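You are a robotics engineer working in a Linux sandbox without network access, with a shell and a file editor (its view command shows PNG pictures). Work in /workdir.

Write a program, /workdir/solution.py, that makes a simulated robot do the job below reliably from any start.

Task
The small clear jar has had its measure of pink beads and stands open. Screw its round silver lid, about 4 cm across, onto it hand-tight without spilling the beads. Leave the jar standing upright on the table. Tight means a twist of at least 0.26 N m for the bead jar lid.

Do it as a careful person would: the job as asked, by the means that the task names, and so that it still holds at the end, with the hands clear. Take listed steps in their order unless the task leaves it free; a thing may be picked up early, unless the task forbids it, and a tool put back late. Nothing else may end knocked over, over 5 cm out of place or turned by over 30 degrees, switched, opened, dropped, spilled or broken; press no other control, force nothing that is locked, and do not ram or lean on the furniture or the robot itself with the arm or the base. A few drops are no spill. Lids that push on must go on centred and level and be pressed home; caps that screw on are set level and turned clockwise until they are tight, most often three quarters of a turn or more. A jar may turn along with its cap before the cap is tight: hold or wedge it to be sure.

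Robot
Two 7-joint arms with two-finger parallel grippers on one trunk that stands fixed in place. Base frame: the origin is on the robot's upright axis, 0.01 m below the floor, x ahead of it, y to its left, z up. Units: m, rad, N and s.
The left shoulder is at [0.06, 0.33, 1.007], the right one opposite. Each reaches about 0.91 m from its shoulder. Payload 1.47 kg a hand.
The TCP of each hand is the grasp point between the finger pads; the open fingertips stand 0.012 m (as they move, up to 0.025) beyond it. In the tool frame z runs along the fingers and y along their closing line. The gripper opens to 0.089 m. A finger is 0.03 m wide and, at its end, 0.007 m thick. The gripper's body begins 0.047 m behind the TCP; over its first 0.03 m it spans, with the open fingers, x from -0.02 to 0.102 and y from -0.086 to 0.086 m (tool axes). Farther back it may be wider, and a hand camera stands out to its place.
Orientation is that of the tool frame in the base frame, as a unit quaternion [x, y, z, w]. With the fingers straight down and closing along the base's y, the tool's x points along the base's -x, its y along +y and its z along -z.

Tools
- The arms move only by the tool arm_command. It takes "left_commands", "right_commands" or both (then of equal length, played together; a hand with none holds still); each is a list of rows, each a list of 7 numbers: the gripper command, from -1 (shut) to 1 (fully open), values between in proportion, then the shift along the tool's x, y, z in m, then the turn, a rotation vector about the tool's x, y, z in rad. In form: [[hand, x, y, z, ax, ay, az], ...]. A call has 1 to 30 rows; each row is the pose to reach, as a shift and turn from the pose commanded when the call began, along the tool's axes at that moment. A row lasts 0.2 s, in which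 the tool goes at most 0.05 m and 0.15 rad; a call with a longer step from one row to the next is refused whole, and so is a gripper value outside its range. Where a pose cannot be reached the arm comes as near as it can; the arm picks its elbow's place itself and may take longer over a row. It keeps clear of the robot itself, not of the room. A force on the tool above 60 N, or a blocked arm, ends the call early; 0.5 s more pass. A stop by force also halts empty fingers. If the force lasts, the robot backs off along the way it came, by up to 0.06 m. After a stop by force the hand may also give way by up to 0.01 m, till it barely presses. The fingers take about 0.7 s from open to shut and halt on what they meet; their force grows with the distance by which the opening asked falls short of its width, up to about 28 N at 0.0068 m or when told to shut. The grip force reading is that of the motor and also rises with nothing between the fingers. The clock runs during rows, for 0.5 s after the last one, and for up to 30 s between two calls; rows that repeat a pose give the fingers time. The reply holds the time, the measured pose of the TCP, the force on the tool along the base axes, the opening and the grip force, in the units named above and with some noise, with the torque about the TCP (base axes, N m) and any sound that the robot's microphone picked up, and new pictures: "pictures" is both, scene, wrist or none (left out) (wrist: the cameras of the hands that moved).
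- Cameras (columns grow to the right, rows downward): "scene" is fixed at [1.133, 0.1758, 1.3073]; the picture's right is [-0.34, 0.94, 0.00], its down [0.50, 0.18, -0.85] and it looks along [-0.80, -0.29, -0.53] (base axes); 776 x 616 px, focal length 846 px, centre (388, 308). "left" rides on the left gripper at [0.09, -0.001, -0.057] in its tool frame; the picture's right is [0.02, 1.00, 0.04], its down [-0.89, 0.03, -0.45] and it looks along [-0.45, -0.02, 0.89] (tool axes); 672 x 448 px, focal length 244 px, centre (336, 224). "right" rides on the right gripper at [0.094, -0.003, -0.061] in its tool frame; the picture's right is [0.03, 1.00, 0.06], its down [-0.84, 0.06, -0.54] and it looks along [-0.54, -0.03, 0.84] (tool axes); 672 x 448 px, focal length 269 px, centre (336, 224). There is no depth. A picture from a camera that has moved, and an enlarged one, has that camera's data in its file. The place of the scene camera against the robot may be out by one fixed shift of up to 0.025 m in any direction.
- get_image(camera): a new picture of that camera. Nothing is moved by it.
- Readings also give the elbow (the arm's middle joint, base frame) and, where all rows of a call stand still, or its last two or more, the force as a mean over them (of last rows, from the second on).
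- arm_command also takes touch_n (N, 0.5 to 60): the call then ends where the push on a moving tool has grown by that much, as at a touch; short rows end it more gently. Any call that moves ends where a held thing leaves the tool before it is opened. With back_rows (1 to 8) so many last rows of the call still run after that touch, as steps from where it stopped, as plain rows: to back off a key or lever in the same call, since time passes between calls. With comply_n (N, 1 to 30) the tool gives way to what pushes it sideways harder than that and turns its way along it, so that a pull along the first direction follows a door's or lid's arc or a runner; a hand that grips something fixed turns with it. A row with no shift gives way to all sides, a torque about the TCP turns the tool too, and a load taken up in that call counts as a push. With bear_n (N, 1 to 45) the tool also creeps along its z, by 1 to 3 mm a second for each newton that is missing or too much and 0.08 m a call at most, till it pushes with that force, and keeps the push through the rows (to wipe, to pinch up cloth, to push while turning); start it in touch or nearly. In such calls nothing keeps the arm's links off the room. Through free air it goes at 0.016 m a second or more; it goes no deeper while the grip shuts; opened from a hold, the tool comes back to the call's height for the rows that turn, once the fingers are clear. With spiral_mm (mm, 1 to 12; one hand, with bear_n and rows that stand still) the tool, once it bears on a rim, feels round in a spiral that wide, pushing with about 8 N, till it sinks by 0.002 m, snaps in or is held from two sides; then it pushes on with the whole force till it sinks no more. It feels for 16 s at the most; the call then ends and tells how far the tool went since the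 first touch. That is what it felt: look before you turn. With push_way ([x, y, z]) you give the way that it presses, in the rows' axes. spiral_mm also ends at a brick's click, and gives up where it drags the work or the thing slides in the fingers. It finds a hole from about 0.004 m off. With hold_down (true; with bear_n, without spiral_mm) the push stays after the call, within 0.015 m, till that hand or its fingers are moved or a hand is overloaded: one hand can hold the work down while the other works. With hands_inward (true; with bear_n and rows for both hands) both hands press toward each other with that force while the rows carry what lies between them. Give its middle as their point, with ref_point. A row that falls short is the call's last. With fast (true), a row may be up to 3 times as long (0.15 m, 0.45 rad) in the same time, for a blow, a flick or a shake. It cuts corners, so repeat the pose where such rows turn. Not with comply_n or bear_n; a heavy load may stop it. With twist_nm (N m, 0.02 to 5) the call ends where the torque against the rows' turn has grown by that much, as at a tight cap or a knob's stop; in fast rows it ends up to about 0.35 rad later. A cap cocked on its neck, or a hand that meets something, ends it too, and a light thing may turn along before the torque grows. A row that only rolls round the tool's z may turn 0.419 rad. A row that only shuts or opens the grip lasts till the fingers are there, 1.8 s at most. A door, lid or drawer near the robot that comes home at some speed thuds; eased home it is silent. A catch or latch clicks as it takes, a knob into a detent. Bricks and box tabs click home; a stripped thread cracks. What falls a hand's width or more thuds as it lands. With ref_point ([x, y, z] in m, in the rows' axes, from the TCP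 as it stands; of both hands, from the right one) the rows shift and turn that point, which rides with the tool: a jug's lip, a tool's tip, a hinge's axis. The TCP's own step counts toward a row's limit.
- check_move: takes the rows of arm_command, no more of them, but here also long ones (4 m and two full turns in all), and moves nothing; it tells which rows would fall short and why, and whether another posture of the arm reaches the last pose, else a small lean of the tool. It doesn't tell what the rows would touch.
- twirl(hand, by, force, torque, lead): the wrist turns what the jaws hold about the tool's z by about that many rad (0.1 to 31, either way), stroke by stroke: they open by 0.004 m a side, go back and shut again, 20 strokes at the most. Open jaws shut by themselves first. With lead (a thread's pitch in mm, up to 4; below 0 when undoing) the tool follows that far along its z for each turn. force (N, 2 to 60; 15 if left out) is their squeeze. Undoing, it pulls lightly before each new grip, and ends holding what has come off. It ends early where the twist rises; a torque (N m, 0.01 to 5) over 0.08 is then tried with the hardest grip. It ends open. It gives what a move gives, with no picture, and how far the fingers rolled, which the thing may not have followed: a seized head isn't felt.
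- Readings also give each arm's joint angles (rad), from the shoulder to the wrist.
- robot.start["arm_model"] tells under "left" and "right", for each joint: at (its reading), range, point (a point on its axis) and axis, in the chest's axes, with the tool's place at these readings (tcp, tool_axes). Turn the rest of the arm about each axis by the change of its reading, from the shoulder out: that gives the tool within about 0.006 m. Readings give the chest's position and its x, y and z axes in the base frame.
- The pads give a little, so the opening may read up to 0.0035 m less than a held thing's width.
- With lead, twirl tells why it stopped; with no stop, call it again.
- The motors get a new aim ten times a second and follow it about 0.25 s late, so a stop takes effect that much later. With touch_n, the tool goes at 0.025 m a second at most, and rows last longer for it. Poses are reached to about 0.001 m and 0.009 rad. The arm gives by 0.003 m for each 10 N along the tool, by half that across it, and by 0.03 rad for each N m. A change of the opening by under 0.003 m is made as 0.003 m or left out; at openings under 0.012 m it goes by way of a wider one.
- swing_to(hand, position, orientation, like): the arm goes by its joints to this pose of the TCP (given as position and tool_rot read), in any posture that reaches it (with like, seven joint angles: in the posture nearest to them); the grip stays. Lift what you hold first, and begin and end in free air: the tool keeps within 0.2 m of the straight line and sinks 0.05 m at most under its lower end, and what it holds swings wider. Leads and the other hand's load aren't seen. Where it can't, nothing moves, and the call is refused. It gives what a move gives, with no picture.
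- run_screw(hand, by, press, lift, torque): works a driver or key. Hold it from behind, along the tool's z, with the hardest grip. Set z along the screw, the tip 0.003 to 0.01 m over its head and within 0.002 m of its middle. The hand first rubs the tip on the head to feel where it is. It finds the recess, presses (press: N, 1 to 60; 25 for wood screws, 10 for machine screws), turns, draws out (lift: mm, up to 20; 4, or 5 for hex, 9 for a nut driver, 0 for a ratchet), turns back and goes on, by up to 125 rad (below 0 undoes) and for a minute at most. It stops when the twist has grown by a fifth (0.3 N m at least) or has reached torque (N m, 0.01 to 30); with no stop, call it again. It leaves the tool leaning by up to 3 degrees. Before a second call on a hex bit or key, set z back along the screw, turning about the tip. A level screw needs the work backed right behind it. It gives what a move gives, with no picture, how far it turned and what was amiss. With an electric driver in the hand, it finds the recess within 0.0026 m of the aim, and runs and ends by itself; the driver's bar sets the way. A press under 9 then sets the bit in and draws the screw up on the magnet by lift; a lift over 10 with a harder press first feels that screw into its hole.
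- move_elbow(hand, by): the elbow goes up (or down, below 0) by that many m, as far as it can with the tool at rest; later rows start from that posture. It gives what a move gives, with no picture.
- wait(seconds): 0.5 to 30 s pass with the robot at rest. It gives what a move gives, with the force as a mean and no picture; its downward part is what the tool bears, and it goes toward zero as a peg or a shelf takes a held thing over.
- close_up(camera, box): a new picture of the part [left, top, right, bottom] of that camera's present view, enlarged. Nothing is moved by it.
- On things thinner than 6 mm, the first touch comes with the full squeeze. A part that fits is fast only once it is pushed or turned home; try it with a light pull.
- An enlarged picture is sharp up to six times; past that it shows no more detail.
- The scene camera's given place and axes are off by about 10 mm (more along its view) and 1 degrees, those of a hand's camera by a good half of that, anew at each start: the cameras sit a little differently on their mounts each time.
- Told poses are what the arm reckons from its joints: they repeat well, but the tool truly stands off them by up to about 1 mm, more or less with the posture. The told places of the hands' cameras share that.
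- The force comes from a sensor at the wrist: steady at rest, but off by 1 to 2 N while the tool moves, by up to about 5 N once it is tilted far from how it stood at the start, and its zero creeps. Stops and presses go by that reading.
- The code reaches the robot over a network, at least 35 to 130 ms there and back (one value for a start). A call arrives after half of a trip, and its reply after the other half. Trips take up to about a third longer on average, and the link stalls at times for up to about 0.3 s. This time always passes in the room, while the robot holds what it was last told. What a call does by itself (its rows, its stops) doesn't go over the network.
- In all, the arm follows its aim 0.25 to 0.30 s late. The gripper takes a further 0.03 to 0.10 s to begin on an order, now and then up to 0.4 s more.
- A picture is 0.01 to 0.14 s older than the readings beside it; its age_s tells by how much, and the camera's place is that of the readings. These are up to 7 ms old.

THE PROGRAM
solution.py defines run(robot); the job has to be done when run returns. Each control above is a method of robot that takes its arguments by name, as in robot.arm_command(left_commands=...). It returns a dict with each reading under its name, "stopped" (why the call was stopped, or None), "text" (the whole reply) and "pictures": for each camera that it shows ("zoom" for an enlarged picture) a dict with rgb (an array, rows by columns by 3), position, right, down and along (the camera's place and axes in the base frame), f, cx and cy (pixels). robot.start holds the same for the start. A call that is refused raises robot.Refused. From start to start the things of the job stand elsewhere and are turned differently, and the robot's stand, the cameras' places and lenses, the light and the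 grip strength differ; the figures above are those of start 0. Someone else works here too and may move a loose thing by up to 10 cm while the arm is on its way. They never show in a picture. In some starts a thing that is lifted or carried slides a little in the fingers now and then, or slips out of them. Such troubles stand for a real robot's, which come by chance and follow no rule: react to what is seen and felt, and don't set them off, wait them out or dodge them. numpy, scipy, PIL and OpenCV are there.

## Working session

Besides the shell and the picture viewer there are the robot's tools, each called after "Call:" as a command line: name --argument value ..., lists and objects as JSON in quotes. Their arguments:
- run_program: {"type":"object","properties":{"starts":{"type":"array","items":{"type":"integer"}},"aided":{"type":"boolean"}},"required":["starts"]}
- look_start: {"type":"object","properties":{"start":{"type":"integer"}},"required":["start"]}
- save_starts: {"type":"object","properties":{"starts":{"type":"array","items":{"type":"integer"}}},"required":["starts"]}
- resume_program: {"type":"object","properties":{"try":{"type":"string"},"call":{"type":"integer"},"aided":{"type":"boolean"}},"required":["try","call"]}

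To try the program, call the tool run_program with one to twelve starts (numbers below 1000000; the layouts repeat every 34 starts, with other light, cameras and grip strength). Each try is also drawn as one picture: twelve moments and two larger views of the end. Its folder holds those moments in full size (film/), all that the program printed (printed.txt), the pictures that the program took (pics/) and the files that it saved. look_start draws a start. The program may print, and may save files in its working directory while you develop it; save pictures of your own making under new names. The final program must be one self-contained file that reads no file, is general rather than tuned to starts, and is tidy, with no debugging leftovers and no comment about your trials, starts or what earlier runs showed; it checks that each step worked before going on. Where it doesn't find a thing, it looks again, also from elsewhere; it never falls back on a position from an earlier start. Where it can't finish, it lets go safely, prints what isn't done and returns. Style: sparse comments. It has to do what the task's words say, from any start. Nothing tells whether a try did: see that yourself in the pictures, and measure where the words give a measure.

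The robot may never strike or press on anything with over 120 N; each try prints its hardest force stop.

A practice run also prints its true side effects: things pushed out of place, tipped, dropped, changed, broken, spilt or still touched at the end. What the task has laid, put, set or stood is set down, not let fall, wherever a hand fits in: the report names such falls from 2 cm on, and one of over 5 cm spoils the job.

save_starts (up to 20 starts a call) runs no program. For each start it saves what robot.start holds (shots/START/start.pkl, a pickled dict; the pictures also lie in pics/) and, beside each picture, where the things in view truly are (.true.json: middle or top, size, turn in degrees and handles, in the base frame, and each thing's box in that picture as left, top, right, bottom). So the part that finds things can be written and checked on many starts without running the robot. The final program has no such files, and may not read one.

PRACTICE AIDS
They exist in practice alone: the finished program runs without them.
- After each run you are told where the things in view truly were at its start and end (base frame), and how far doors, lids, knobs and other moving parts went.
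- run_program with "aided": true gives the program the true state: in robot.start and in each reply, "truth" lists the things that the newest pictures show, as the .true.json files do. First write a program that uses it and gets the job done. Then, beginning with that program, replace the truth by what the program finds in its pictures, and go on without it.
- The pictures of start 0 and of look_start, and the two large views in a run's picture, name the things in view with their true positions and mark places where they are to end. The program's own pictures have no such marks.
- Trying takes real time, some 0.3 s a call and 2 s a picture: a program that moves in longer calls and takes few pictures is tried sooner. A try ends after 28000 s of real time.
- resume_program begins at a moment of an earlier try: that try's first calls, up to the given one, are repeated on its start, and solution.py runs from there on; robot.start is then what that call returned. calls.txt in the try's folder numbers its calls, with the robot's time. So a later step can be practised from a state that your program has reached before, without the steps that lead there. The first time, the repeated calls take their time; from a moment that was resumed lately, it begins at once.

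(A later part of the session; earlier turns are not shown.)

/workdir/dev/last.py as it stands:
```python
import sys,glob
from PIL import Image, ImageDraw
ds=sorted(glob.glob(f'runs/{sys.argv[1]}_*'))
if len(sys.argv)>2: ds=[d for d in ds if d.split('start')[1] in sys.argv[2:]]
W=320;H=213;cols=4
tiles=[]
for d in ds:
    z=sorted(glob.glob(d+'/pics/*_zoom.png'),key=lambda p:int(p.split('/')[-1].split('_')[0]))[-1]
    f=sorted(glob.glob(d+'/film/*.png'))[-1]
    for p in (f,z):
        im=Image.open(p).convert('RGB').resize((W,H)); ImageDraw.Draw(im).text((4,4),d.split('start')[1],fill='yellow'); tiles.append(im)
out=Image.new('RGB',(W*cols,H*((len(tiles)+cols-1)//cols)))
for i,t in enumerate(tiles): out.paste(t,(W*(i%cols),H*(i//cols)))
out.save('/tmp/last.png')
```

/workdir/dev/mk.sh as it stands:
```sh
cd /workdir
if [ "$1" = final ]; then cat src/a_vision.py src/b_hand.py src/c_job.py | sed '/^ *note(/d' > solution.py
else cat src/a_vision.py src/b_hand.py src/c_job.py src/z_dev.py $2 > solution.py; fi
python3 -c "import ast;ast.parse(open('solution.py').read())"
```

View /tmp/last.png

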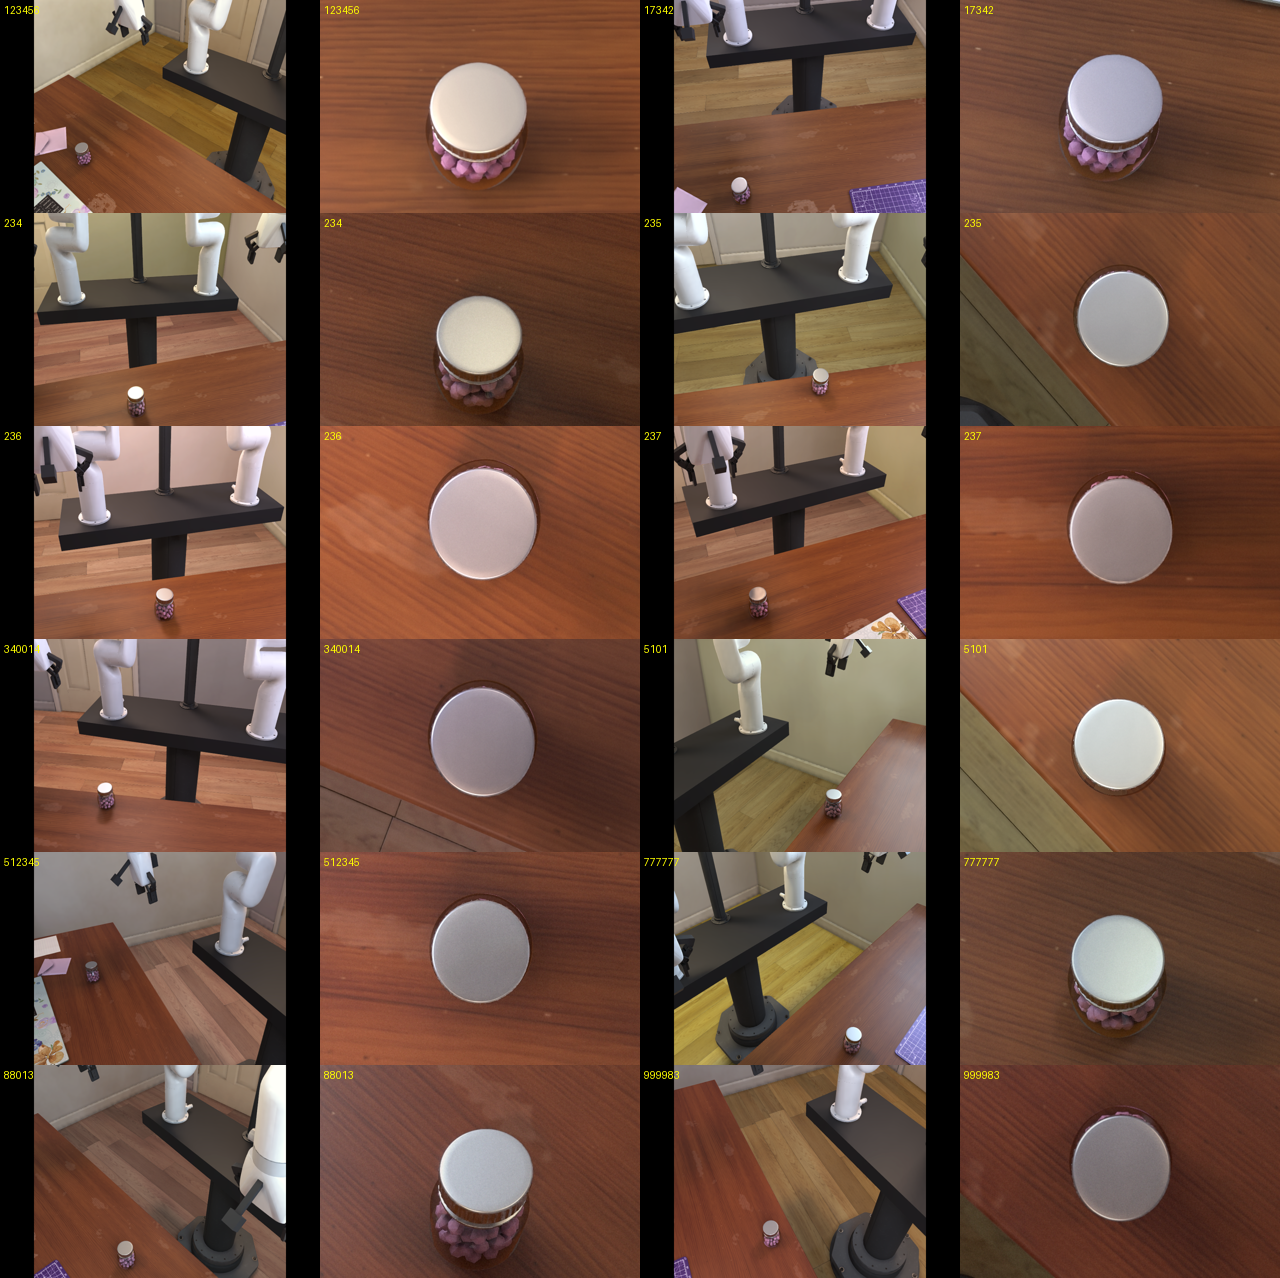

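View /tmp/slid.png

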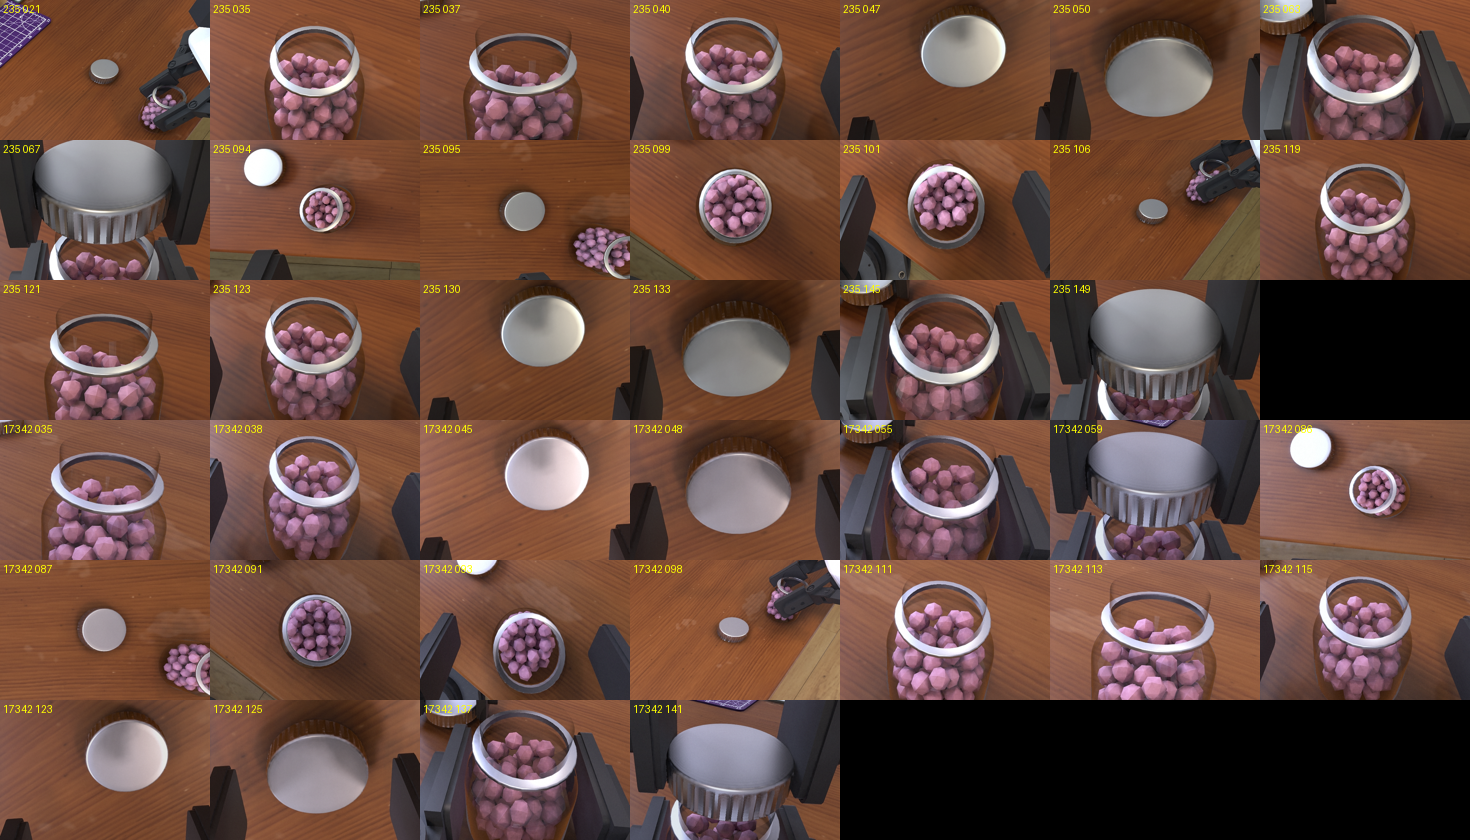

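Call:
run_program --starts '[6807,13610,20411,27213,34015,40817,47618,54419,61220,68023,74825,81628]'

```text
start 6807: the program ran to its end; ended at 184 s after 127 calls; force stops 0; side effects: none; picture: runs/034_start6807/film.png
truly, at the start (base frame, m): bead jar middle [0.571, -0.07, 0.779], turned -54.0 degrees; bead jar lid middle [0.637, 0.015, 0.756], turned -89.0 degrees
truly, at the end (base frame, m): bead jar middle [0.572, -0.07, 0.779], turned -56.0 degrees; bead jar lid middle [0.572, -0.07, 0.806], turned 59.0 degrees; blank kraft card cover middle [0.76, 0.484, 0.769], turned to 23.2 degrees (shut 0.0, open 110.0); blank kraft card middle [0.762, 0.481, 0.75], turned -57.0 degrees
truly, parts that move: striped card cover turns from 0 (shut) to 110 (open) degrees: 20.8 at the start, 20.8 to 20.8 on the way, 20.8 at the end; blank kraft card cover turns from 0 (shut) to 110 (open) degrees: 23.2 at the start, 23.2 to 23.2 on the way, 23.2 at the end; kraft greeting card cover turns from 0 (shut) to 110 (open) degrees: 50 at the start, 50 to 50 on the way, 50 at the end
Done: the lid came tight at 0.58 N m after 273 degrees

start 13610: the program ran to its end; ended at 182 s after 119 calls; force stops 0; side effects: none; picture: runs/034_start13610/film.png
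truly, at the start (base frame, m): bead jar middle [0.669, -0.247, 0.785], turned -148.0 degrees; bead jar lid middle [0.693, 0.037, 0.762], turned -92.0 degrees
truly, at the end (base frame, m): bead jar middle [0.671, -0.247, 0.785], turned -154.0 degrees; bead jar lid middle [0.671, -0.247, 0.812], turned 27.0 degrees
truly, parts that move: pink envelope flap turns from 180 (shut) to 10 (open) degrees: 172 at the start, 172 to 172 on the way, 172 at the end; striped card cover turns from 0 (shut) to 110 (open) degrees: 20.8 at the start, 20.8 to 20.8 on the way, 20.8 at the end; kraft greeting card cover turns from 0 (shut) to 110 (open) degrees: 50 at the start, 50 to 50 on the way, 50 at the end
Done: the lid came tight at 0.59 N m after 271 degrees

start 20411: the program ran to its end; ended at 166 s after 106 calls; force stops 0; side effects: none; picture: runs/034_start20411/film.png
truly, at the start (base frame, m): bead jar middle [0.577, -0.131, 0.782], turned 90.0 degrees; bead jar lid middle [0.648, 0.098, 0.758], turned -83.0 degrees
truly, at the end (base frame, m): bead jar middle [0.578, -0.131, 0.782], turned 91.0 degrees; bead jar lid middle [0.578, -0.131, 0.809], turned 55.0 degrees
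truly, parts that move: striped card cover turns from 0 (shut) to 110 (open) degrees: 20.8 at the start, 20.8 to 20.8 on the way, 20.8 at the end; blank kraft card cover turns from 0 (shut) to 110 (open) degrees: 23.2 at the start, 23.2 to 23.2 on the way, 23.2 at the end; kraft greeting card cover turns from 0 (shut) to 110 (open) degrees: 50 at the start, 50 to 50 on the way, 50 at the end
Done: the lid came tight at 0.59 N m after 272 degrees

start 27213: the program ran to its end; ended at 178 s after 111 calls; force stops 0; side effects: none; picture: runs/034_start27213/film.png
truly, at the start (base frame, m): bead jar middle [0.726, 0.032, 0.789], turned 161.0 degrees; bead jar lid middle [0.644, 0.085, 0.765], turned -89.0 degrees
truly, at the end (base frame, m): bead jar middle [0.727, 0.031, 0.789], turned 160.0 degrees
truly, parts that move: striped card cover turns from 0 (shut) to 110 (open) degrees: 20.8 at the start, 20.8 to 20.8 on the way, 20.8 at the end; blank kraft card cover turns from 0 (shut) to 110 (open) degrees: 23.2 at the start, 23.2 to 23.2 on the way, 23.2 at the end; kraft greeting card cover turns from 0 (shut) to 110 (open) degrees: 50 at the start, 50 to 50 on the way, 50 at the end
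Done: the lid came tight at 0.59 N m after 273 degrees

start 34015: the program ran to its end; ended at 177 s after 114 calls; force stops 0; side effects: none; picture: runs/034_start34015/film.png
truly, at the start (base frame, m): bead jar middle [0.757, -0.204, 0.781], turned -112.0 degrees; bead jar lid middle [0.719, 0.084, 0.758], turned -89.0 degrees
truly, at the end (base frame, m): bead jar middle [0.755, -0.202, 0.781], turned -119.0 degrees; bead jar lid middle [0.755, -0.202, 0.808], turned 30.0 degrees
truly, parts that move: pink envelope flap turns from 180 (shut) to 10 (open) degrees: 172 at the start, 172 to 172 on the way, 172 at the end; striped card cover turns from 0 (shut) to 110 (open) degrees: 20.8 at the start, 20.8 to 20.8 on the way, 20.8 at the end; kraft greeting card cover turns from 0 (shut) to 110 (open) degrees: 50 at the start, 50 to 50 on the way, 50 at the end
Done: the lid came tight at 0.57 N m after 277 degrees

start 40817: the program ran to its end; ended at 197 s after 132 calls; force stops 0; side effects: none; picture: runs/034_start40817/film.png
truly, at the start (base frame, m): bead jar middle [0.712, -0.215, 0.798], turned 171.0 degrees; bead jar lid middle [0.642, -0.031, 0.774], turned -96.0 degrees; envelope middle [0.752, -0.578, 0.771], turned -108.0 degrees
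truly, at the end (base frame, m): bead jar middle [0.712, -0.215, 0.798], turned 168.0 degrees; bead jar lid middle [0.712, -0.215, 0.825], turned 37.0 degrees
truly, parts that move: striped card cover turns from 0 (shut) to 110 (open) degrees: 20.8 at the start, 20.8 to 20.8 on the way, 20.8 at the end; blank kraft card cover turns from 0 (shut) to 110 (open) degrees: 23.2 at the start, 23.2 to 23.2 on the way, 23.2 at the end; kraft greeting card cover turns from 0 (shut) to 110 (open) degrees: 50 at the start, 50 to 50 on the way, 50 at the end
Done: the lid came tight at 0.56 N m after 275 degrees

start 47618: the program ran to its end; ended at 220 s after 165 calls; force stops 0; side effects: none; picture: runs/034_start47618/film.png
truly, at the start (base frame, m): bead jar middle [0.695, -0.195, 0.788], turned -42.0 degrees
truly, at the end (base frame, m): bead jar middle [0.696, -0.194, 0.788], turned -40.0 degrees; bead jar lid middle [0.696, -0.194, 0.816], turned 117.0 degrees
truly, parts that move: pink envelope flap turns from 180 (shut) to 10 (open) degrees: 172 at the start, 172 to 172 on the way, 172 at the end; striped card cover turns from 0 (shut) to 110 (open) degrees: 20.8 at the start, 20.8 to 20.8 on the way, 20.8 at the end; kraft greeting card cover turns from 0 (shut) to 110 (open) degrees: 50 at the start, 50 to 50 on the way, 50 at the end
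Done: the lid came tight at 0.56 N m after 195 degrees

start 54419: the program ran to its end; ended at 215 s after 141 calls; force stops 0; side effects: none; picture: runs/034_start54419/film.png
truly, at the start (base frame, m): bead jar middle [0.569, -0.388, 0.792], turned -87.0 degrees; bead jar lid middle [0.727, -0.063, 0.768], turned -95.0 degrees
truly, at the end (base frame, m): bead jar middle [0.569, -0.389, 0.792], turned -94.0 degrees; bead jar lid middle [0.569, -0.389, 0.819], turned 9.0 degrees
truly, parts that move: pink envelope flap turns from 180 (shut) to 10 (open) degrees: 172 at the start, 172 to 172 on the way, 172 at the end; striped card cover turns from 0 (shut) to 110 (open) degrees: 20.8 at the start, 20.8 to 20.8 on the way, 20.8 at the end; kraft greeting card cover turns from 0 (shut) to 110 (open) degrees: 50 at the start, 50 to 50 on the way, 50 at the end; blank kraft card cover turns from 0 (shut) to 110 (open) degrees: 23.2 at the start, 23.2 to 23.2 on the way, 23.2 at the end
Done: the lid came tight at 0.53 N m after 272 degrees

start 61220: the program ran to its end; ended at 183 s after 122 calls; force stops 0; side effects: none; picture: runs/034_start61220/film.png
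truly, at the start (base frame, m): bead jar middle [0.804, -0.078, 0.793], turned -60.0 degrees; bead jar lid middle [0.699, 0.105, 0.769], turned -85.0 degrees
truly, at the end (base frame, m): bead jar middle [0.805, -0.077, 0.793], turned -64.0 degrees
truly, parts that move: striped card cover turns from 0 (shut) to 110 (open) degrees: 20.8 at the start, 20.8 to 20.8 on the way, 20.8 at the end; blank kraft card cover turns from 0 (shut) to 110 (open) degrees: 23.2 at the start, 23.2 to 23.2 on the way, 23.2 at the end; kraft greeting card cover turns from 0 (shut) to 110 (open) degrees: 50 at the start, 50 to 50 on the way, 50 at the end
Done: the lid came tight at 0.53 N m after 273 degrees

start 68023: the program ran to its end; ended at 186 s after 123 calls; force stops 0; side effects: none; picture: runs/034_start68023/film.png
truly, at the start (base frame, m): bead jar middle [0.546, -0.354, 0.78], turned 124.0 degrees; bead jar lid middle [0.682, -0.035, 0.756], turned -96.0 degrees
truly, at the end (base frame, m): bead jar middle [0.546, -0.353, 0.78], turned 120.0 degrees; bead jar lid middle [0.546, -0.353, 0.807], turned 26.0 degrees
truly, parts that move: pink envelope flap turns from 180 (shut) to 10 (open) degrees: 172 at the start, 172 to 172 on the way, 172 at the end; striped card cover turns from 0 (shut) to 110 (open) degrees: 20.8 at the start, 20.8 to 20.8 on the way, 20.8 at the end; kraft greeting card cover turns from 0 (shut) to 110 (open) degrees: 50 at the start, 50 to 50 on the way, 50 at the end
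Done: the lid came tight at 0.54 N m after 271 degrees

start 74825: the program ran to its end; ended at 188 s after 127 calls; force stops 0; side effects: none; picture: runs/034_start74825/film.png
truly, at the start (base frame, m): bead jar middle [0.63, -0.292, 0.795], turned -70.0 degrees; bead jar lid middle [0.637, 0.028, 0.772], turned -90.0 degrees
truly, at the end (base frame, m): bead jar middle [0.63, -0.291, 0.795], turned -68.0 degrees; bead jar lid middle [0.63, -0.291, 0.822], turned 37.0 degrees
truly, parts that move: striped card cover turns from 0 (shut) to 110 (open) degrees: 20.8 at the start, 20.8 to 20.8 on the way, 20.8 at the end; blank kraft card cover turns from 0 (shut) to 110 (open) degrees: 23.2 at the start, 23.2 to 23.2 on the way, 23.2 at the end; pink envelope flap turns from 180 (shut) to 10 (open) degrees: 172 at the start, 172 to 172 on the way, 172 at the end; kraft greeting card cover turns from 0 (shut) to 110 (open) degrees: 50 at the start, 50 to 50 on the way, 50 at the end
Done: the lid came tight at 0.59 N m after 273 degrees

start 81628: the program ran to its end; ended at 175 s after 116 calls; force stops 0; side effects: none; picture: runs/034_start81628/film.png
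truly, at the start (base frame, m): bead jar middle [0.768, -0.101, 0.785], turned 113.0 degrees; bead jar lid middle [0.679, 0.013, 0.762], turned -92.0 degrees
truly, at the end (base frame, m): bead jar middle [0.768, -0.099, 0.785], turned 110.0 degrees
truly, parts that move: blank kraft card cover turns from 0 (shut) to 110 (open) degrees: 23.2 at the start, 23.2 to 23.2 on the way, 23.2 at the end; striped card cover turns from 0 (shut) to 110 (open) degrees: 20.8 at the start, 20.8 to 20.8 on the way, 20.8 at the end
Done: the lid came tight at 0.65 N m after 273 degrees
```

```bash
cd /workdir && python3 dev/last.py 034 && md5sum solution.py runs/034_start6807/solution.py runs/033_start234/solution.py
```

```text
d9950e9dff146f59426cf420ca34edb7  solution.py
d9950e9dff146f59426cf420ca34edb7  runs/034_start6807/solution.py
d9950e9dff146f59426cf420ca34edb7  runs/033_start234/solution.py
```

View /tmp/last.png

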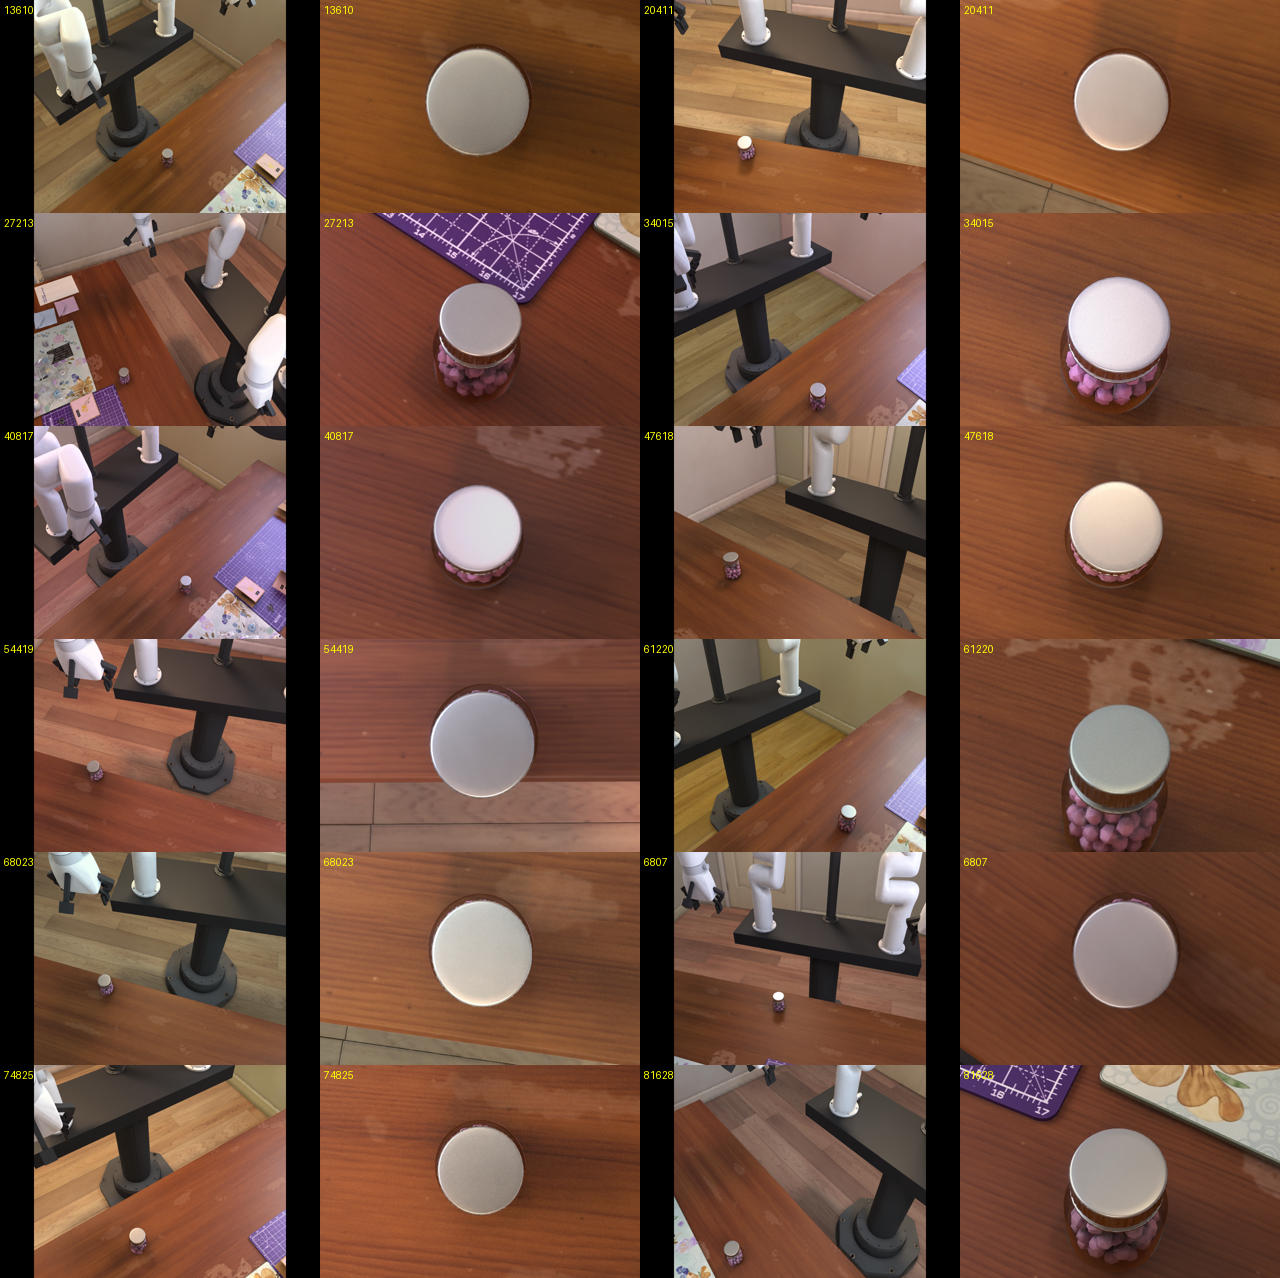

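```bash
cd /workdir && cp solution.py final_034.py && sh dev/mk.sh
```

```text
(no output)
```

Call:
run_program --starts '[47618]' --aided true

```text
start 47618: the program ran to its end; ended at 219 s after 153 calls; force stops 0; side effects: none; picture: runs/035_start47618/film.png
truly, at the start (base frame, m): bead jar middle [0.695, -0.195, 0.788], turned -42.0 degrees
truly, at the end (base frame, m): bead jar middle [0.694, -0.196, 0.788], turned -48.0 degrees; bead jar lid middle [0.694, -0.196, 0.815], turned 36.0 degrees
truly, parts that move: pink envelope flap turns from 180 (shut) to 10 (open) degrees: 172 at the start, 172 to 172 on the way, 172 at the end; striped card cover turns from 0 (shut) to 110 (open) degrees: 20.8 at the start, 20.8 to 20.8 on the way, 20.8 at the end; kraft greeting card cover turns from 0 (shut) to 110 (open) degrees: 50 at the start, 50 to 50 on the way, 50 at the end
Done: the lid came tight at 0.60 N m after 274 degrees
```

```bash
cd /workdir && grep "bring_lid\|seat_lid\|screw\|^##" runs/035_start47618/trace.txt | grep -v "## twist" | cut -c1-190 | sed 's/work>//' | tail -75; sed -n '60,135p' runs/034_start47618/calls.txt | awk '{printf "%s:%s ", $1,$2}'
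```

```text
60 bring_lid>nudge>move l t83.8 p[0.6692,0.0365,0.7895] yaw-25.8 F[-0.2,-0.2,-0.2] Tz0.01 g0.0406 q[0.3,0.9,0.2,1.2,-0.2,1.0,0.1] 
61 bring_lid>move l t85.9 p[0.6694,0.0376,0.7894] yaw27.8 F[0.0,-0.3,-0.1] Tz0.0 g0.0406 q[0.5,0.9,-0.0,1.2,0.0,1.0,0.9] 
62 bring_lid>shift_jar>carry_jar>move r t86.9 p[0.6239,-0.119,0.7906] yaw27.6 F[-2.2,4.8,3.2] Tz-0.77 g0.0476 q[1.6,1.5,-1.0,2.2,-2.7,1.2,-2.1] 
63 bring_lid>shift_jar>carry_jar>move r t88.8 p[0.6211,-0.0446,0.7903] yaw27.7 F[-2.0,4.5,3.1] Tz-0.73 g0.0476 q[1.6,1.4,-1.0,2.1,-2.6,1.1,-2.2] 
64 bring_lid>shift_jar>carry_jar>nudge>move r t90.3 p[0.6215,-0.0446,0.7875] yaw27.6 F[-2.0,4.7,3.8] Tz-0.75 g0.0476 q[1.6,1.4,-1.0,2.1,-2.6,1.1,-2.2] stopped in row 5 (right hand): the
65 bring_lid>shift_jar>grip r t91.4 p[0.6215,-0.0446,0.7875] yaw27.6 F[-2.0,4.6,3.6] Tz-0.74 g0.0534 q[1.6,1.4,-1.0,2.1,-2.6,1.1,-2.2] 
66 bring_lid>shift_jar>grip r t93.0 p[0.6214,-0.0447,0.7875] yaw27.6 F[-2.2,4.7,3.6] Tz-0.75 g0.0476 q[1.6,1.4,-1.0,2.1,-2.6,1.1,-2.2] 
67 bring_lid>shift_jar>measure>look>picture right jar [0.63, -0.04, 0.788] yaw -28.0 tilt 0 jar lid [0.668, 0.037, 0.769] yaw -35.0 tilt 0
68 bring_lid>move l t94.5 p[0.6699,0.0376,0.8483] yaw27.7 F[-0.4,-0.3,0.2] Tz0.0 g0.0406 q[0.5,0.9,-0.0,1.1,0.0,1.2,0.9] 
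69 bring_lid>move l t98.5 p[0.6324,-0.0395,0.8482] yaw27.7 F[-0.1,-0.1,-0.2] Tz0.0 g0.0406 q[0.6,0.9,0.0,1.1,0.0,1.2,1.1] 
70 bring_lid>measure>look>picture right jar [0.63, -0.04, 0.788] yaw -28.0 tilt 0 jar lid [0.63, -0.04, 0.828] yaw -35.0 tilt 0
## lid in hand [0.0005 0.0001 0.0012]
71 seat_lid>move l t99.8 p[0.6319,-0.039,0.8437] yaw27.7 F[-0.1,0.1,0.2] Tz0.02 g0.0406 q[0.6,0.9,0.0,1.1,0.0,1.2,1.1] 
72 seat_lid>settle>nudge>move l t100.8 p[0.632,-0.039,0.844] yaw27.7 F[0.0,0.0,0.0] Tz0.01 g0.0406 q[0.6,0.9,0.0,1.1,0.0,1.2,1.1] 
73 seat_lid>settle>nudge>move l t101.7 p[0.6311,-0.0397,0.844] yaw27.7 F[-0.1,0.0,-0.1] Tz0.02 g0.0406 q[0.6,0.9,0.0,1.1,0.0,1.2,1.1] 
74 seat_lid>nudge>move l t104.3 p[0.6316,-0.0399,0.8379] yaw27.7 F[0.4,0.3,0.5] Tz0.01 g0.0406 q[0.6,0.9,0.0,1.1,0.0,1.2,1.1] stopped in row 10 (left hand): the force on the tool change
## touch [0.0002 0.0001 0.0045]
75 seat_lid>nudge>move l t105.2 p[0.6317,-0.0399,0.8379] yaw27.7 F[-0.3,0.5,2.2] Tz0.01 g0.0406 q[0.6,0.9,0.0,1.1,0.0,1.2,1.1] 
76 seat_lid>roll>move l t108.6 p[0.6315,-0.0404,0.8374] yaw-17.1 F[0.7,-1.0,1.1] Tz0.04 g0.0406 q[0.5,0.9,0.1,1.1,-0.1,1.2,0.3] 
77 seat_lid>caught>move l t110.5 p[0.6316,-0.0405,0.8386] yaw-17.1 F[0.1,-0.7,-1.1] Tz0.02 g0.0406 q[0.5,0.9,0.1,1.1,-0.1,1.2,0.3] stopped in row 4 (left hand): the force on the tool ch
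78 seat_lid>caught>move l t112.3 p[0.6315,-0.0404,0.8406] yaw-17.1 F[0.4,0.0,-1.5] Tz0.02 g0.0406 q[0.5,0.9,0.1,1.1,-0.1,1.2,0.3] stopped in row 6 (left hand): the force on the tool cha
## pull 0.0020 -0.0015
79 seat_lid>caught>move l t113.2 p[0.6313,-0.0405,0.8391] yaw-17.1 F[0.1,0.8,2.6] Tz0.01 g0.0406 q[0.5,0.9,0.1,1.1,-0.1,1.2,0.3] 
80 screw>stroke>regrip>grip l t114.2 p[0.6313,-0.0406,0.8369] yaw-17.1 F[0.0,0.0,0.1] Tz0.01 g0.0523 q[0.5,0.9,0.1,1.1,-0.1,1.2,0.3] 
81 screw>stroke>regrip>move l t117.4 p[0.6309,-0.0408,0.8376] yaw72.4 F[-0.3,-0.2,0.1] Tz0.0 g0.0523 q[0.7,0.9,-0.1,1.1,0.1,1.2,1.8] 
82 screw>stroke>regrip>settle>nudge>move l t118.2 p[0.6312,-0.0397,0.8376] yaw72.4 F[-0.1,0.2,0.1] Tz0.0 g0.0523 q[0.7,0.9,-0.1,1.1,0.1,1.2,1.8] 
83 screw>stroke>regrip>grip l t119.8 p[0.631,-0.0392,0.8379] yaw72.4 F[-1.2,0.6,0.5] Tz0.02 g0.0398 q[0.7,0.9,-0.1,1.1,0.1,1.2,1.8] 
84 screw>stroke>nudge>move l t120.7 p[0.6313,-0.0398,0.8375] yaw72.4 F[-2.2,1.4,1.6] Tz0.01 g0.0398 q[0.7,0.9,-0.1,1.1,0.1,1.2,1.8] 
## gripped [-2.2  1.4  1.6] 0.0100
85 screw>stroke>move l t126.8 p[0.6314,-0.0392,0.8368] yaw-17.2 F[-0.5,-1.0,1.4] Tz0.05 g0.0398 q[0.5,0.9,0.1,1.1,-0.1,1.2,0.3] 
## stroke [-0.5 -1.   1.4] 0.0500
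86 screw>stroke>regrip>grip l t127.8 p[0.6317,-0.0392,0.8361] yaw-17.4 F[-0.2,0.0,-0.2] Tz0.0 g0.0519 q[0.5,0.9,0.1,1.1,-0.1,1.1,0.3] 
87 screw>stroke>regrip>move l t130.9 p[0.6317,-0.0392,0.8366] yaw72.6 F[-0.1,0.1,0.0] Tz0.01 g0.0519 q[0.7,0.9,-0.1,1.1,0.1,1.2,1.8] 
88 screw>stroke>regrip>grip l t132.5 p[0.6314,-0.0391,0.837] yaw72.6 F[-2.4,0.7,1.1] Tz0.02 g0.0406 q[0.7,0.9,-0.1,1.1,0.1,1.2,1.8] 
89 screw>stroke>nudge>move l t133.3 p[0.6311,-0.039,0.8366] yaw72.6 F[-2.2,0.6,1.8] Tz0.03 g0.0406 q[0.7,0.9,-0.1,1.1,0.1,1.2,1.8] 
## gripped [-2.2  0.6  1.8] 0.0200
90 screw>stroke>move l t139.4 p[0.6315,-0.0395,0.8361] yaw-17.2 F[-1.0,-0.8,1.1] Tz0.04 g0.0406 q[0.5,0.9,0.1,1.1,-0.1,1.2,0.3] 
## stroke [-1.  -0.8  1.1] 0.0300
91 screw>stroke>regrip>grip l t140.4 p[0.6315,-0.0392,0.835] yaw-17.7 F[-0.1,0.2,0.1] Tz0.01 g0.0523 q[0.5,0.9,0.1,1.1,-0.1,1.2,0.3] 
92 screw>stroke>regrip>move l t143.5 p[0.6308,-0.039,0.8359] yaw72.2 F[-0.3,0.2,0.3] Tz0.01 g0.0523 q[0.7,0.9,-0.2,1.1,0.1,1.1,1.8] 
93 screw>stroke>regrip>settle>nudge>move l t144.3 p[0.6319,-0.0399,0.8359] yaw72.3 F[-0.3,0.2,0.3] Tz0.01 g0.0523 q[0.7,0.9,-0.2,1.1,0.1,1.1,1.8] 
94 screw>stroke>regrip>grip l t145.4 p[0.6316,-0.0399,0.8362] yaw72.2 F[-3.0,0.8,0.4] Tz0.02 g0.0398 q[0.7,0.9,-0.1,1.1,0.1,1.2,1.8] 
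95 screw>stroke>nudge>move l t146.2 p[0.6317,-0.0398,0.8362] yaw72.2 F[-2.9,0.7,0.3] Tz0.02 g0.0398 q[0.7,0.9,-0.1,1.1,0.1,1.2,1.8] 
## gripped [-2.9  0.7  0.3] 0.0100
96 screw>stroke>move l t148.7 p[0.6319,-0.0397,0.8359] yaw46.4 F[-0.8,0.9,0.3] Tz-0.11 g0.0398 q[0.6,0.9,-0.1,1.1,0.1,1.2,1.4] stopped in row 9 (left hand): the torque grew by the amoun
## stopped after 251.2557
97 screw>stroke>roll>move l t149.6 p[0.6319,-0.0399,0.8358] yaw45.9 F[-0.5,0.4,0.3] Tz0.03 g0.0398 q[0.6,0.9,-0.1,1.1,0.1,1.2,1.3] 
98 screw>stroke>roll>move l t150.4 p[0.6319,-0.0399,0.8358] yaw45.2 F[-0.3,0.1,0.3] Tz0.17 g0.0398 q[0.6,0.9,-0.1,1.1,0.1,1.2,1.3] 
99 screw>stroke>roll>move l t151.3 p[0.6319,-0.04,0.8358] yaw44.5 F[-0.3,0.0,0.1] Tz0.18 g0.0398 q[0.6,0.9,-0.1,1.1,0.1,1.2,1.3] 
100 screw>stroke>roll>move l t152.1 p[0.6319,-0.04,0.8358] yaw43.4 F[-0.3,0.1,0.1] Tz0.18 g0.0398 q[0.6,0.9,-0.1,1.1,0.1,1.2,1.3] 
101 screw>stroke>roll>move l t153.0 p[0.6319,-0.04,0.8358] yaw42.9 F[-0.2,0.2,0.1] Tz0.2 g0.0398 q[0.6,0.9,-0.1,1.1,0.1,1.2,1.3] 
102 screw>stroke>roll>move l t153.8 p[0.6319,-0.04,0.8358] yaw41.9 F[-0.4,0.4,0.0] Tz0.2 g0.0398 q[0.6,0.9,-0.1,1.1,0.0,1.2,1.3] 
103 screw>stroke>roll>move l t154.7 p[0.6319,-0.04,0.8358] yaw41.2 F[-0.4,0.1,0.1] Tz0.22 g0.0398 q[0.6,0.9,-0.1,1.1,0.0,1.2,1.3] 
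104 screw>stroke>roll>move l t155.5 p[0.6319,-0.0401,0.8358] yaw40.2 F[-0.2,0.1,0.0] Tz0.22 g0.0398 q[0.6,0.9,-0.1,1.1,0.0,1.2,1.3] 
105 screw>stroke>roll>move l t156.4 p[0.6319,-0.0401,0.8357] yaw39.3 F[-0.2,0.0,0.1] Tz0.24 g0.0398 q[0.6,0.9,-0.0,1.1,0.0,1.2,1.2] 
106 screw>stroke>roll>move l t157.2 p[0.6319,-0.0401,0.8357] yaw38.5 F[-0.4,-0.1,0.0] Tz0.25 g0.0398 q[0.6,0.9,-0.0,1.1,0.0,1.2,1.2] 
107 screw>stroke>roll>move l t158.1 p[0.6319,-0.0401,0.8357] yaw37.7 F[-0.3,0.0,-0.3] Tz0.26 g0.0398 q[0.6,0.9,-0.0,1.1,0.0,1.2,1.2] 
108 screw>stroke>roll>move l t158.9 p[0.6319,-0.0401,0.8357] yaw36.8 F[-0.2,0.1,0.0] Tz0.27 g0.0398 q[0.6,0.9,-0.0,1.1,0.0,1.2,1.2] 
109 screw>stroke>roll>move l t159.8 p[0.6319,-0.0401,0.8357] yaw35.9 F[-0.2,0.2,0.1] Tz0.27 g0.0398 q[0.6,0.9,-0.0,1.1,0.0,1.2,1.2] 
110 screw>stroke>roll>move l t160.6 p[0.632,-0.0401,0.8357] yaw35.4 F[-0.2,0.1,0.0] Tz0.29 g0.0398 q[0.6,0.9,-0.0,1.1,0.0,1.2,1.2] 
111 screw>stroke>roll>move l t161.5 p[0.632,-0.0401,0.8357] yaw34.1 F[-0.3,0.2,-0.2] Tz0.29 g0.0398 q[0.6,0.9,-0.0,1.1,0.0,1.2,1.2] 
112 screw>stroke>roll>move l t162.3 p[0.632,-0.0401,0.8357] yaw33.7 F[-0.2,0.1,-0.2] Tz0.3 g0.0398 q[0.6,0.9,-0.0,1.1,0.0,1.2,1.1] 
113 screw>stroke>roll>move l t163.2 p[0.632,-0.0401,0.8357] yaw32.7 F[-0.5,0.1,-0.2] Tz0.31 g0.0398 q[0.6,0.9,-0.0,1.1,0.0,1.2,1.1] 
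114 screw>stroke>roll>move l t164.0 p[0.632,-0.0401,0.8356] yaw31.7 F[-0.4,0.1,-0.2] Tz0.32 g0.0398 q[0.6,0.9,-0.0,1.1,0.0,1.2,1.1] 
115 screw>stroke>roll>move l t164.9 p[0.632,-0.0401,0.8356] yaw30.9 F[-0.5,0.2,0.1] Tz0.33 g0.0398 q[0.6,0.9,-0.0,1.1,0.0,1.2,1.1] 
116 screw>stroke>roll>move l t165.7 p[0.632,-0.0401,0.8356] yaw30.1 F[-0.4,0.1,-0.2] Tz0.33 g0.0398 q[0.6,0.9,-0.0,1.1,0.0,1.2,1.1] 
117 screw>stroke>roll>move l t166.6 p[0.632,-0.0402,0.8356] yaw29.0 F[-0.3,0.2,-0.2] Tz0.32 g0.0398 q[0.6,0.9,-0.0,1.1,0.0,1.2,1.1] 
118 screw>stroke>roll>move l t167.4 p[0.632,-0.0402,0.8356] yaw28.4 F[-0.1,0.3,-0.2] Tz0.32 g0.0398 q[0.6,0.9,-0.0,1.1,0.0,1.2,1.1] 
119 screw>stroke>roll>move l t168.3 p[0.632,-0.0402,0.8356] yaw27.4 F[-0.2,0.3,0.0] Tz0.33 g0.0398 q[0.6,0.9,-0.0,1.1,0.0,1.2,1.0] 
120 screw>stroke>roll>move l t169.2 p[0.632,-0.0402,0.8356] yaw26.8 F[-0.1,0.3,-0.1] Tz0.32 g0.0398 q[0.6,0.9,-0.0,1.1,0.0,1.2,1.0] 
121 screw>stroke>roll>move l t170.1 p[0.632,-0.0402,0.8356] yaw26.0 F[-0.3,0.2,-0.2] Tz0.42 g0.0398 q[0.6,0.9,-0.0,1.1,0.0,1.2,1.0] 
122 screw>stroke>roll>move l t170.9 p[0.632,-0.0402,0.8355] yaw25.5 F[-0.2,-0.1,0.0] Tz0.61 g0.0398 q[0.6,0.9,-0.0,1.1,0.0,1.2,1.0] 
## turned 273.6011
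60:85.0 61:87.1 62:87.9 63:89.8 64:91.1 65:92.2 66:93.8 67:93.9 68:95.2 69:99.3 70:99.4 71:100.5 72:101.4 73:102.2 74:103.1 75:104.0 76:106.2 77:107.1 78:110.5 79:112.4 80:114.4 81:115.3 82:116.3 83:119.5 84:120.3 85:122.0 86:122.8 87:128.8 88:129.9 89:132.9 90:134.2 91:135.0 92:137.4 93:138.2 94:139.1 95:139.9 96:140.8 97:141.6 98:142.5 99:143.3 100:144.1 101:145.0 102:145.8 103:146.7 104:147.6 105:148.4 106:149.2 107:150.1 108:150.9 109:151.8 110:152.6 111:153.5 112:154.3 113:155.2 114:156.0 115:156.9 116:157.7 117:158.6 118:159.4 119:160.3 120:161.1 121:162.0 122:162.8 123:163.7 124:164.5 125:165.4 126:166.2 127:167.1 128:167.9 129:168.8 130:169.6 131:170.5 132:171.3 133:172.1 134:173.0 135:174.1 
```

```bash
cd /workdir && sed -n '128,146p' runs/034_start47618/calls.txt | tr '\n' ';'; cat > solution.py <<'E'
import numpy as np
def show(t, r):
    print(t, r['time'], *[f"{h[0]}: p{r[h+'_position']} F{r[h+'_force']} T{r[h+'_wrist_torque']} g{r[h+'_finger_gap']}" for h in ('left','right') if h+'_force' in r], r['stopped'], [(x['name'][5:],x['centre'],x['yaw'],x['tilt']) for x in r.get('truth') or [] if 'bead jar' in x['name']])
def run(robot):
    show('start', robot.start)
    show('wait', robot.wait(seconds=1))
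    for c in ('right','left','scene'): show(c, robot.get_image(camera=c))
    for i in range(14):
        show(i, robot.arm_command(left_commands=[[-1,0,0,0,0,0,0.03]], right_commands=[[-1,0,0,0,0,0,0]]))
    show('right', robot.get_image(camera='right'))
E
```

```text
128 167.9 s arm_command;129 168.8 s arm_command;130 169.6 s arm_command;131 170.5 s arm_command;132 171.3 s arm_command;133 172.1 s arm_command;134 173.0 s arm_command;135 174.1 s arm_command;136 175.1 s arm_command;137 176.6 s arm_command;138 177.7 s arm_command;139 179.7 s swing_to;140 180.8 s arm_command;141 182.0 s arm_command;142 183.5 s arm_command;143 185.5 s arm_command;144 187.2 s arm_command;145 191.7 s swing_to;146 194.9 s swing_to;
```

Call:
resume_program --try "034_start47618" --call 128 --aided true

```text
start 47618: the program crashed; ended at 170 s after 2 calls; force stops 0; side effects: bead jar is still touched; bead jar/cap is still touched; picture: runs/036_start47618/film.png
truly, at the start (base frame, m): bead jar middle [0.695, -0.195, 0.788], turned -42.0 degrees
truly, at the end (base frame, m): bead jar middle [0.63, -0.04, 0.791], turned -26.0 degrees; bead jar lid middle [0.631, -0.04, 0.819], turned 136.0 degrees; yellow bloom sticker middle [0.982, 0.059, 0.783], turned -88.0 degrees; striped card cover middle [0.994, 0.071, 0.779], turned to 20.8 degrees (shut 0.0, open 110.0); striped card middle [0.994, 0.068, 0.762], turned -86.0 degrees; word sticker middle [0.999, -0.196, 0.765], turned -175.0 degrees; word sticker middle [0.997, -0.208, 0.765], turned -175.0 degrees; word sticker middle [0.997, -0.221, 0.765], turned -175.0 degrees; word sticker middle [1.004, -0.233, 0.765], turned -175.0 degrees; white ring charm bag middle [1.042, -0.137, 0.77],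 turned -88.0 degrees; word sticker middle [1.004, -0.245, 0.765], turned -175.0 degrees; word sticker middle [1.023, -0.206, 0.765], turned -175.0 degrees; word sticker middle [1.029, -0.193, 0.765], turned -175.0 degrees; word sticker middle [1.023, -0.219, 0.765], turned -175.0 degrees; word sticker middle [1.007, -0.257, 0.765], turned -175.0 degrees
truly, parts that move: pink envelope flap turns from 180 (shut) to 10 (open) degrees: 172 at the start, 172 to 172 on the way, 172 at the end; striped card cover turns from 0 (shut) to 110 (open) degrees: 20.8 at the start, 20.8 to 20.8 on the way, 20.8 at the end; kraft greeting card cover turns from 0 (shut) to 110 (open) degrees: 50 at the start, 50 to 50 on the way, 50 at the end
start 167.9 l: p[0.6318, -0.0397, 0.8359] F[0.4, -0.7, -0.1] T[-0.01, -0.1, 0.39] g0.0406 r: p[0.6208, -0.0448, 0.7962] F[-3.0, 6.1, 3.1] T[-0.37, 0.61, -1.17] g0.0472 None [('jar', [0.63, -0.04, 0.791], -26.0, 0), ('jar lid', [0.631, -0.04, 0.819], 136.0, 0)]
wait 169.5 l: p[0.6318, -0.0398, 0.836] F[0.0, -0.4, -0.1] T[-0.02, -0.05, 0.3] g0.0406 r: p[0.6209, -0.0449, 0.7962] F[-2.5, 5.5, 3.0] T[-0.32, 0.58, -1.06] g0.0472 None [('jar', [0.63, -0.04, 0.791], -26.0, 0), ('jar lid', [0.631, -0.04, 0.819], 136.0, 0)]
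Traceback (most recent call last):
  File "solution.py", line 7, in run
    for c in ('right','left','scene'): show(c, robot.get_image(camera=c))
                                       ~~~~^^^^^^^^^^^^^^^^^^^^^^^^^^^^^^
  File "solution.py", line 3, in show
    print(t, r['time'], *[f"{h[0]}: p{r[h+'_position']} F{r[h+'_force']} T{r[h+'_wrist_torque']} g{r[h+'_finger_gap']}" for h in ('left','right') if h+'_force' in r], r['stopped'], [(x['name'][5:],x['centre'],x['yaw'],x['tilt']) for x in r.get('truth') or [] if 'bead jar' in x['name']])
             ~^^^^^^^^
KeyError: 'time'
```

```bash
cd /workdir && sed -i "s/r\['time'\]/r.get('time')/; s/r\['stopped'\]/r.get('stopped')/" solution.py
```

```text
(no output)
```

Call:
resume_program --try "034_start47618" --call 128 --aided true

```text
start 47618: the program ran to its end; ended at 183 s after 19 calls; force stops 0; side effects: bead jar is still touched; bead jar/cap is still touched; picture: runs/037_start47618/film.png
truly, at the start (base frame, m): bead jar middle [0.695, -0.195, 0.788], turned -42.0 degrees
truly, at the end (base frame, m): bead jar middle [0.631, -0.04, 0.791], turned -26.0 degrees; bead jar lid middle [0.631, -0.04, 0.819], turned 112.0 degrees; striped card cover middle [0.994, 0.071, 0.779], turned to 20.8 degrees (shut 0.0, open 110.0); striped card middle [0.994, 0.068, 0.762], turned -86.0 degrees; word sticker middle [0.997, -0.221, 0.765], turned -175.0 degrees; word sticker middle [1.004, -0.233, 0.765], turned -175.0 degrees; word sticker middle [1.004, -0.245, 0.765], turned -175.0 degrees; word sticker middle [1.007, -0.257, 0.765], turned -175.0 degrees
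truly, parts that move: striped card cover turns from 0 (shut) to 110 (open) degrees: 20.8 at the start, 20.8 to 20.8 on the way, 20.8 at the end
('jar', [0.63, -0.04, 0.791], -26.0, 0), ('jar lid', [0.63, -0.04, 0.819], 127.0, 0)]
5 175.5 l: p[0.6317, -0.0393, 0.8361] F[0.5, -0.4, 0.0] T[-0.18, -0.1, 0.35] g0.0406 r: p[0.6206, -0.0443, 0.7963] F[-3.0, 5.8, 3.3] T[-0.2, 0.58, -1.1] g0.0472 None [('jar', [0.63, -0.039, 0.791], -26.0, 0), ('jar lid', [0.63, -0.039, 0.819], 126.0, 0)]
6 176.3 l: p[0.6318, -0.0395, 0.836] F[0.4, -0.5, 0.1] T[-0.11, -0.04, 0.26] g0.0406 r: p[0.6208, -0.0446, 0.7962] F[-2.9, 5.5, 2.8] T[-0.22, 0.55, -1.02] g0.0472 None [('jar', [0.63, -0.04, 0.791], -26.0, 0), ('jar lid', [0.631, -0.04, 0.819], 124.0, 0)]
7 177.4 l: p[0.6317, -0.0393, 0.8361] F[0.5, -0.7, 0.0] T[-0.1, -0.06, 0.3] g0.0406 r: p[0.6207, -0.0444, 0.7963] F[-3.2, 5.9, 3.3] T[-0.28, 0.53, -1.04] g0.0472 None [('jar', [0.63, -0.039, 0.791], -26.0, 0), ('jar lid', [0.63, -0.039, 0.819], 122.0, 0)]
8 178.2 l: p[0.6317, -0.0393, 0.836] F[0.4, -1.0, -0.1] T[-0.07, -0.04, 0.28] g0.0406 r: p[0.6207, -0.0445, 0.7962] F[-3.1, 6.2, 3.3] T[-0.32, 0.55, -1.03] g0.0472 None [('jar', [0.63, -0.04, 0.791], -26.0, 0), ('jar lid', [0.63, -0.039, 0.819], 120.0, 0)]
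9 179.1 l: p[0.6316, -0.0396, 0.8359] F[0.3, -1.1, -0.1] T[-0.08, -0.08, 0.31] g0.0406 r: p[0.6206, -0.0446, 0.7962] F[-3.0, 6.1, 3.4] T[-0.27, 0.59, -1.07] g0.0472 None [('jar', [0.63, -0.04, 0.791], -26.0, 0), ('jar lid', [0.63, -0.04, 0.819], 119.0, 0)]
10 179.9 l: p[0.6317, -0.0397, 0.8359] F[0.4, -0.9, 0.1] T[-0.06, -0.07, 0.32] g0.0406 r: p[0.6207, -0.0447, 0.7962] F[-3.1, 5.9, 3.2] T[-0.28, 0.53, -1.06] g0.0472 None [('jar', [0.63, -0.04, 0.791], -26.0, 0), ('jar lid', [0.63, -0.04, 0.819], 117.0, 0)]
11 180.8 l: p[0.6314, -0.0394, 0.8359] F[1.2, -1.5, 0.1] T[-0.04, -0.04, 0.4] g0.0406 r: p[0.6205, -0.0444, 0.7961] F[-3.9, 6.4, 3.0] T[-0.3, 0.48, -1.14] g0.0472 None [('jar', [0.63, -0.04, 0.791], -26.0, 0), ('jar lid', [0.63, -0.039, 0.819], 115.0, 0)]
12 181.6 l: p[0.6317, -0.0399, 0.8359] F[0.7, -1.2, 0.1] T[-0.13, -0.07, 0.39] g0.0406 r: p[0.6208, -0.0447, 0.7962] F[-3.1, 6.3, 3.3] T[-0.22, 0.57, -1.14] g0.0472 None [('jar', [0.63, -0.04, 0.791], -26.0, 0), ('jar lid', [0.63, -0.04, 0.819], 114.0, 0)]
13 182.4 l: p[0.6318, -0.04, 0.8358] F[0.2, -0.9, -0.2] T[-0.12, -0.04, 0.46] g0.0406 r: p[0.6209, -0.0448, 0.7961] F[-2.7, 5.9, 2.9] T[-0.24, 0.54, -1.19] g0.0472 None [('jar', [0.631, -0.04, 0.791], -26.0, 0), ('jar lid', [0.631, -0.04, 0.819], 112.0, 0)]
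right None None [('jar', [0.631, -0.04, 0.791], -26.0, 0), ('jar lid', [0.631, -0.04, 0.819], 112.0, 0)]
```

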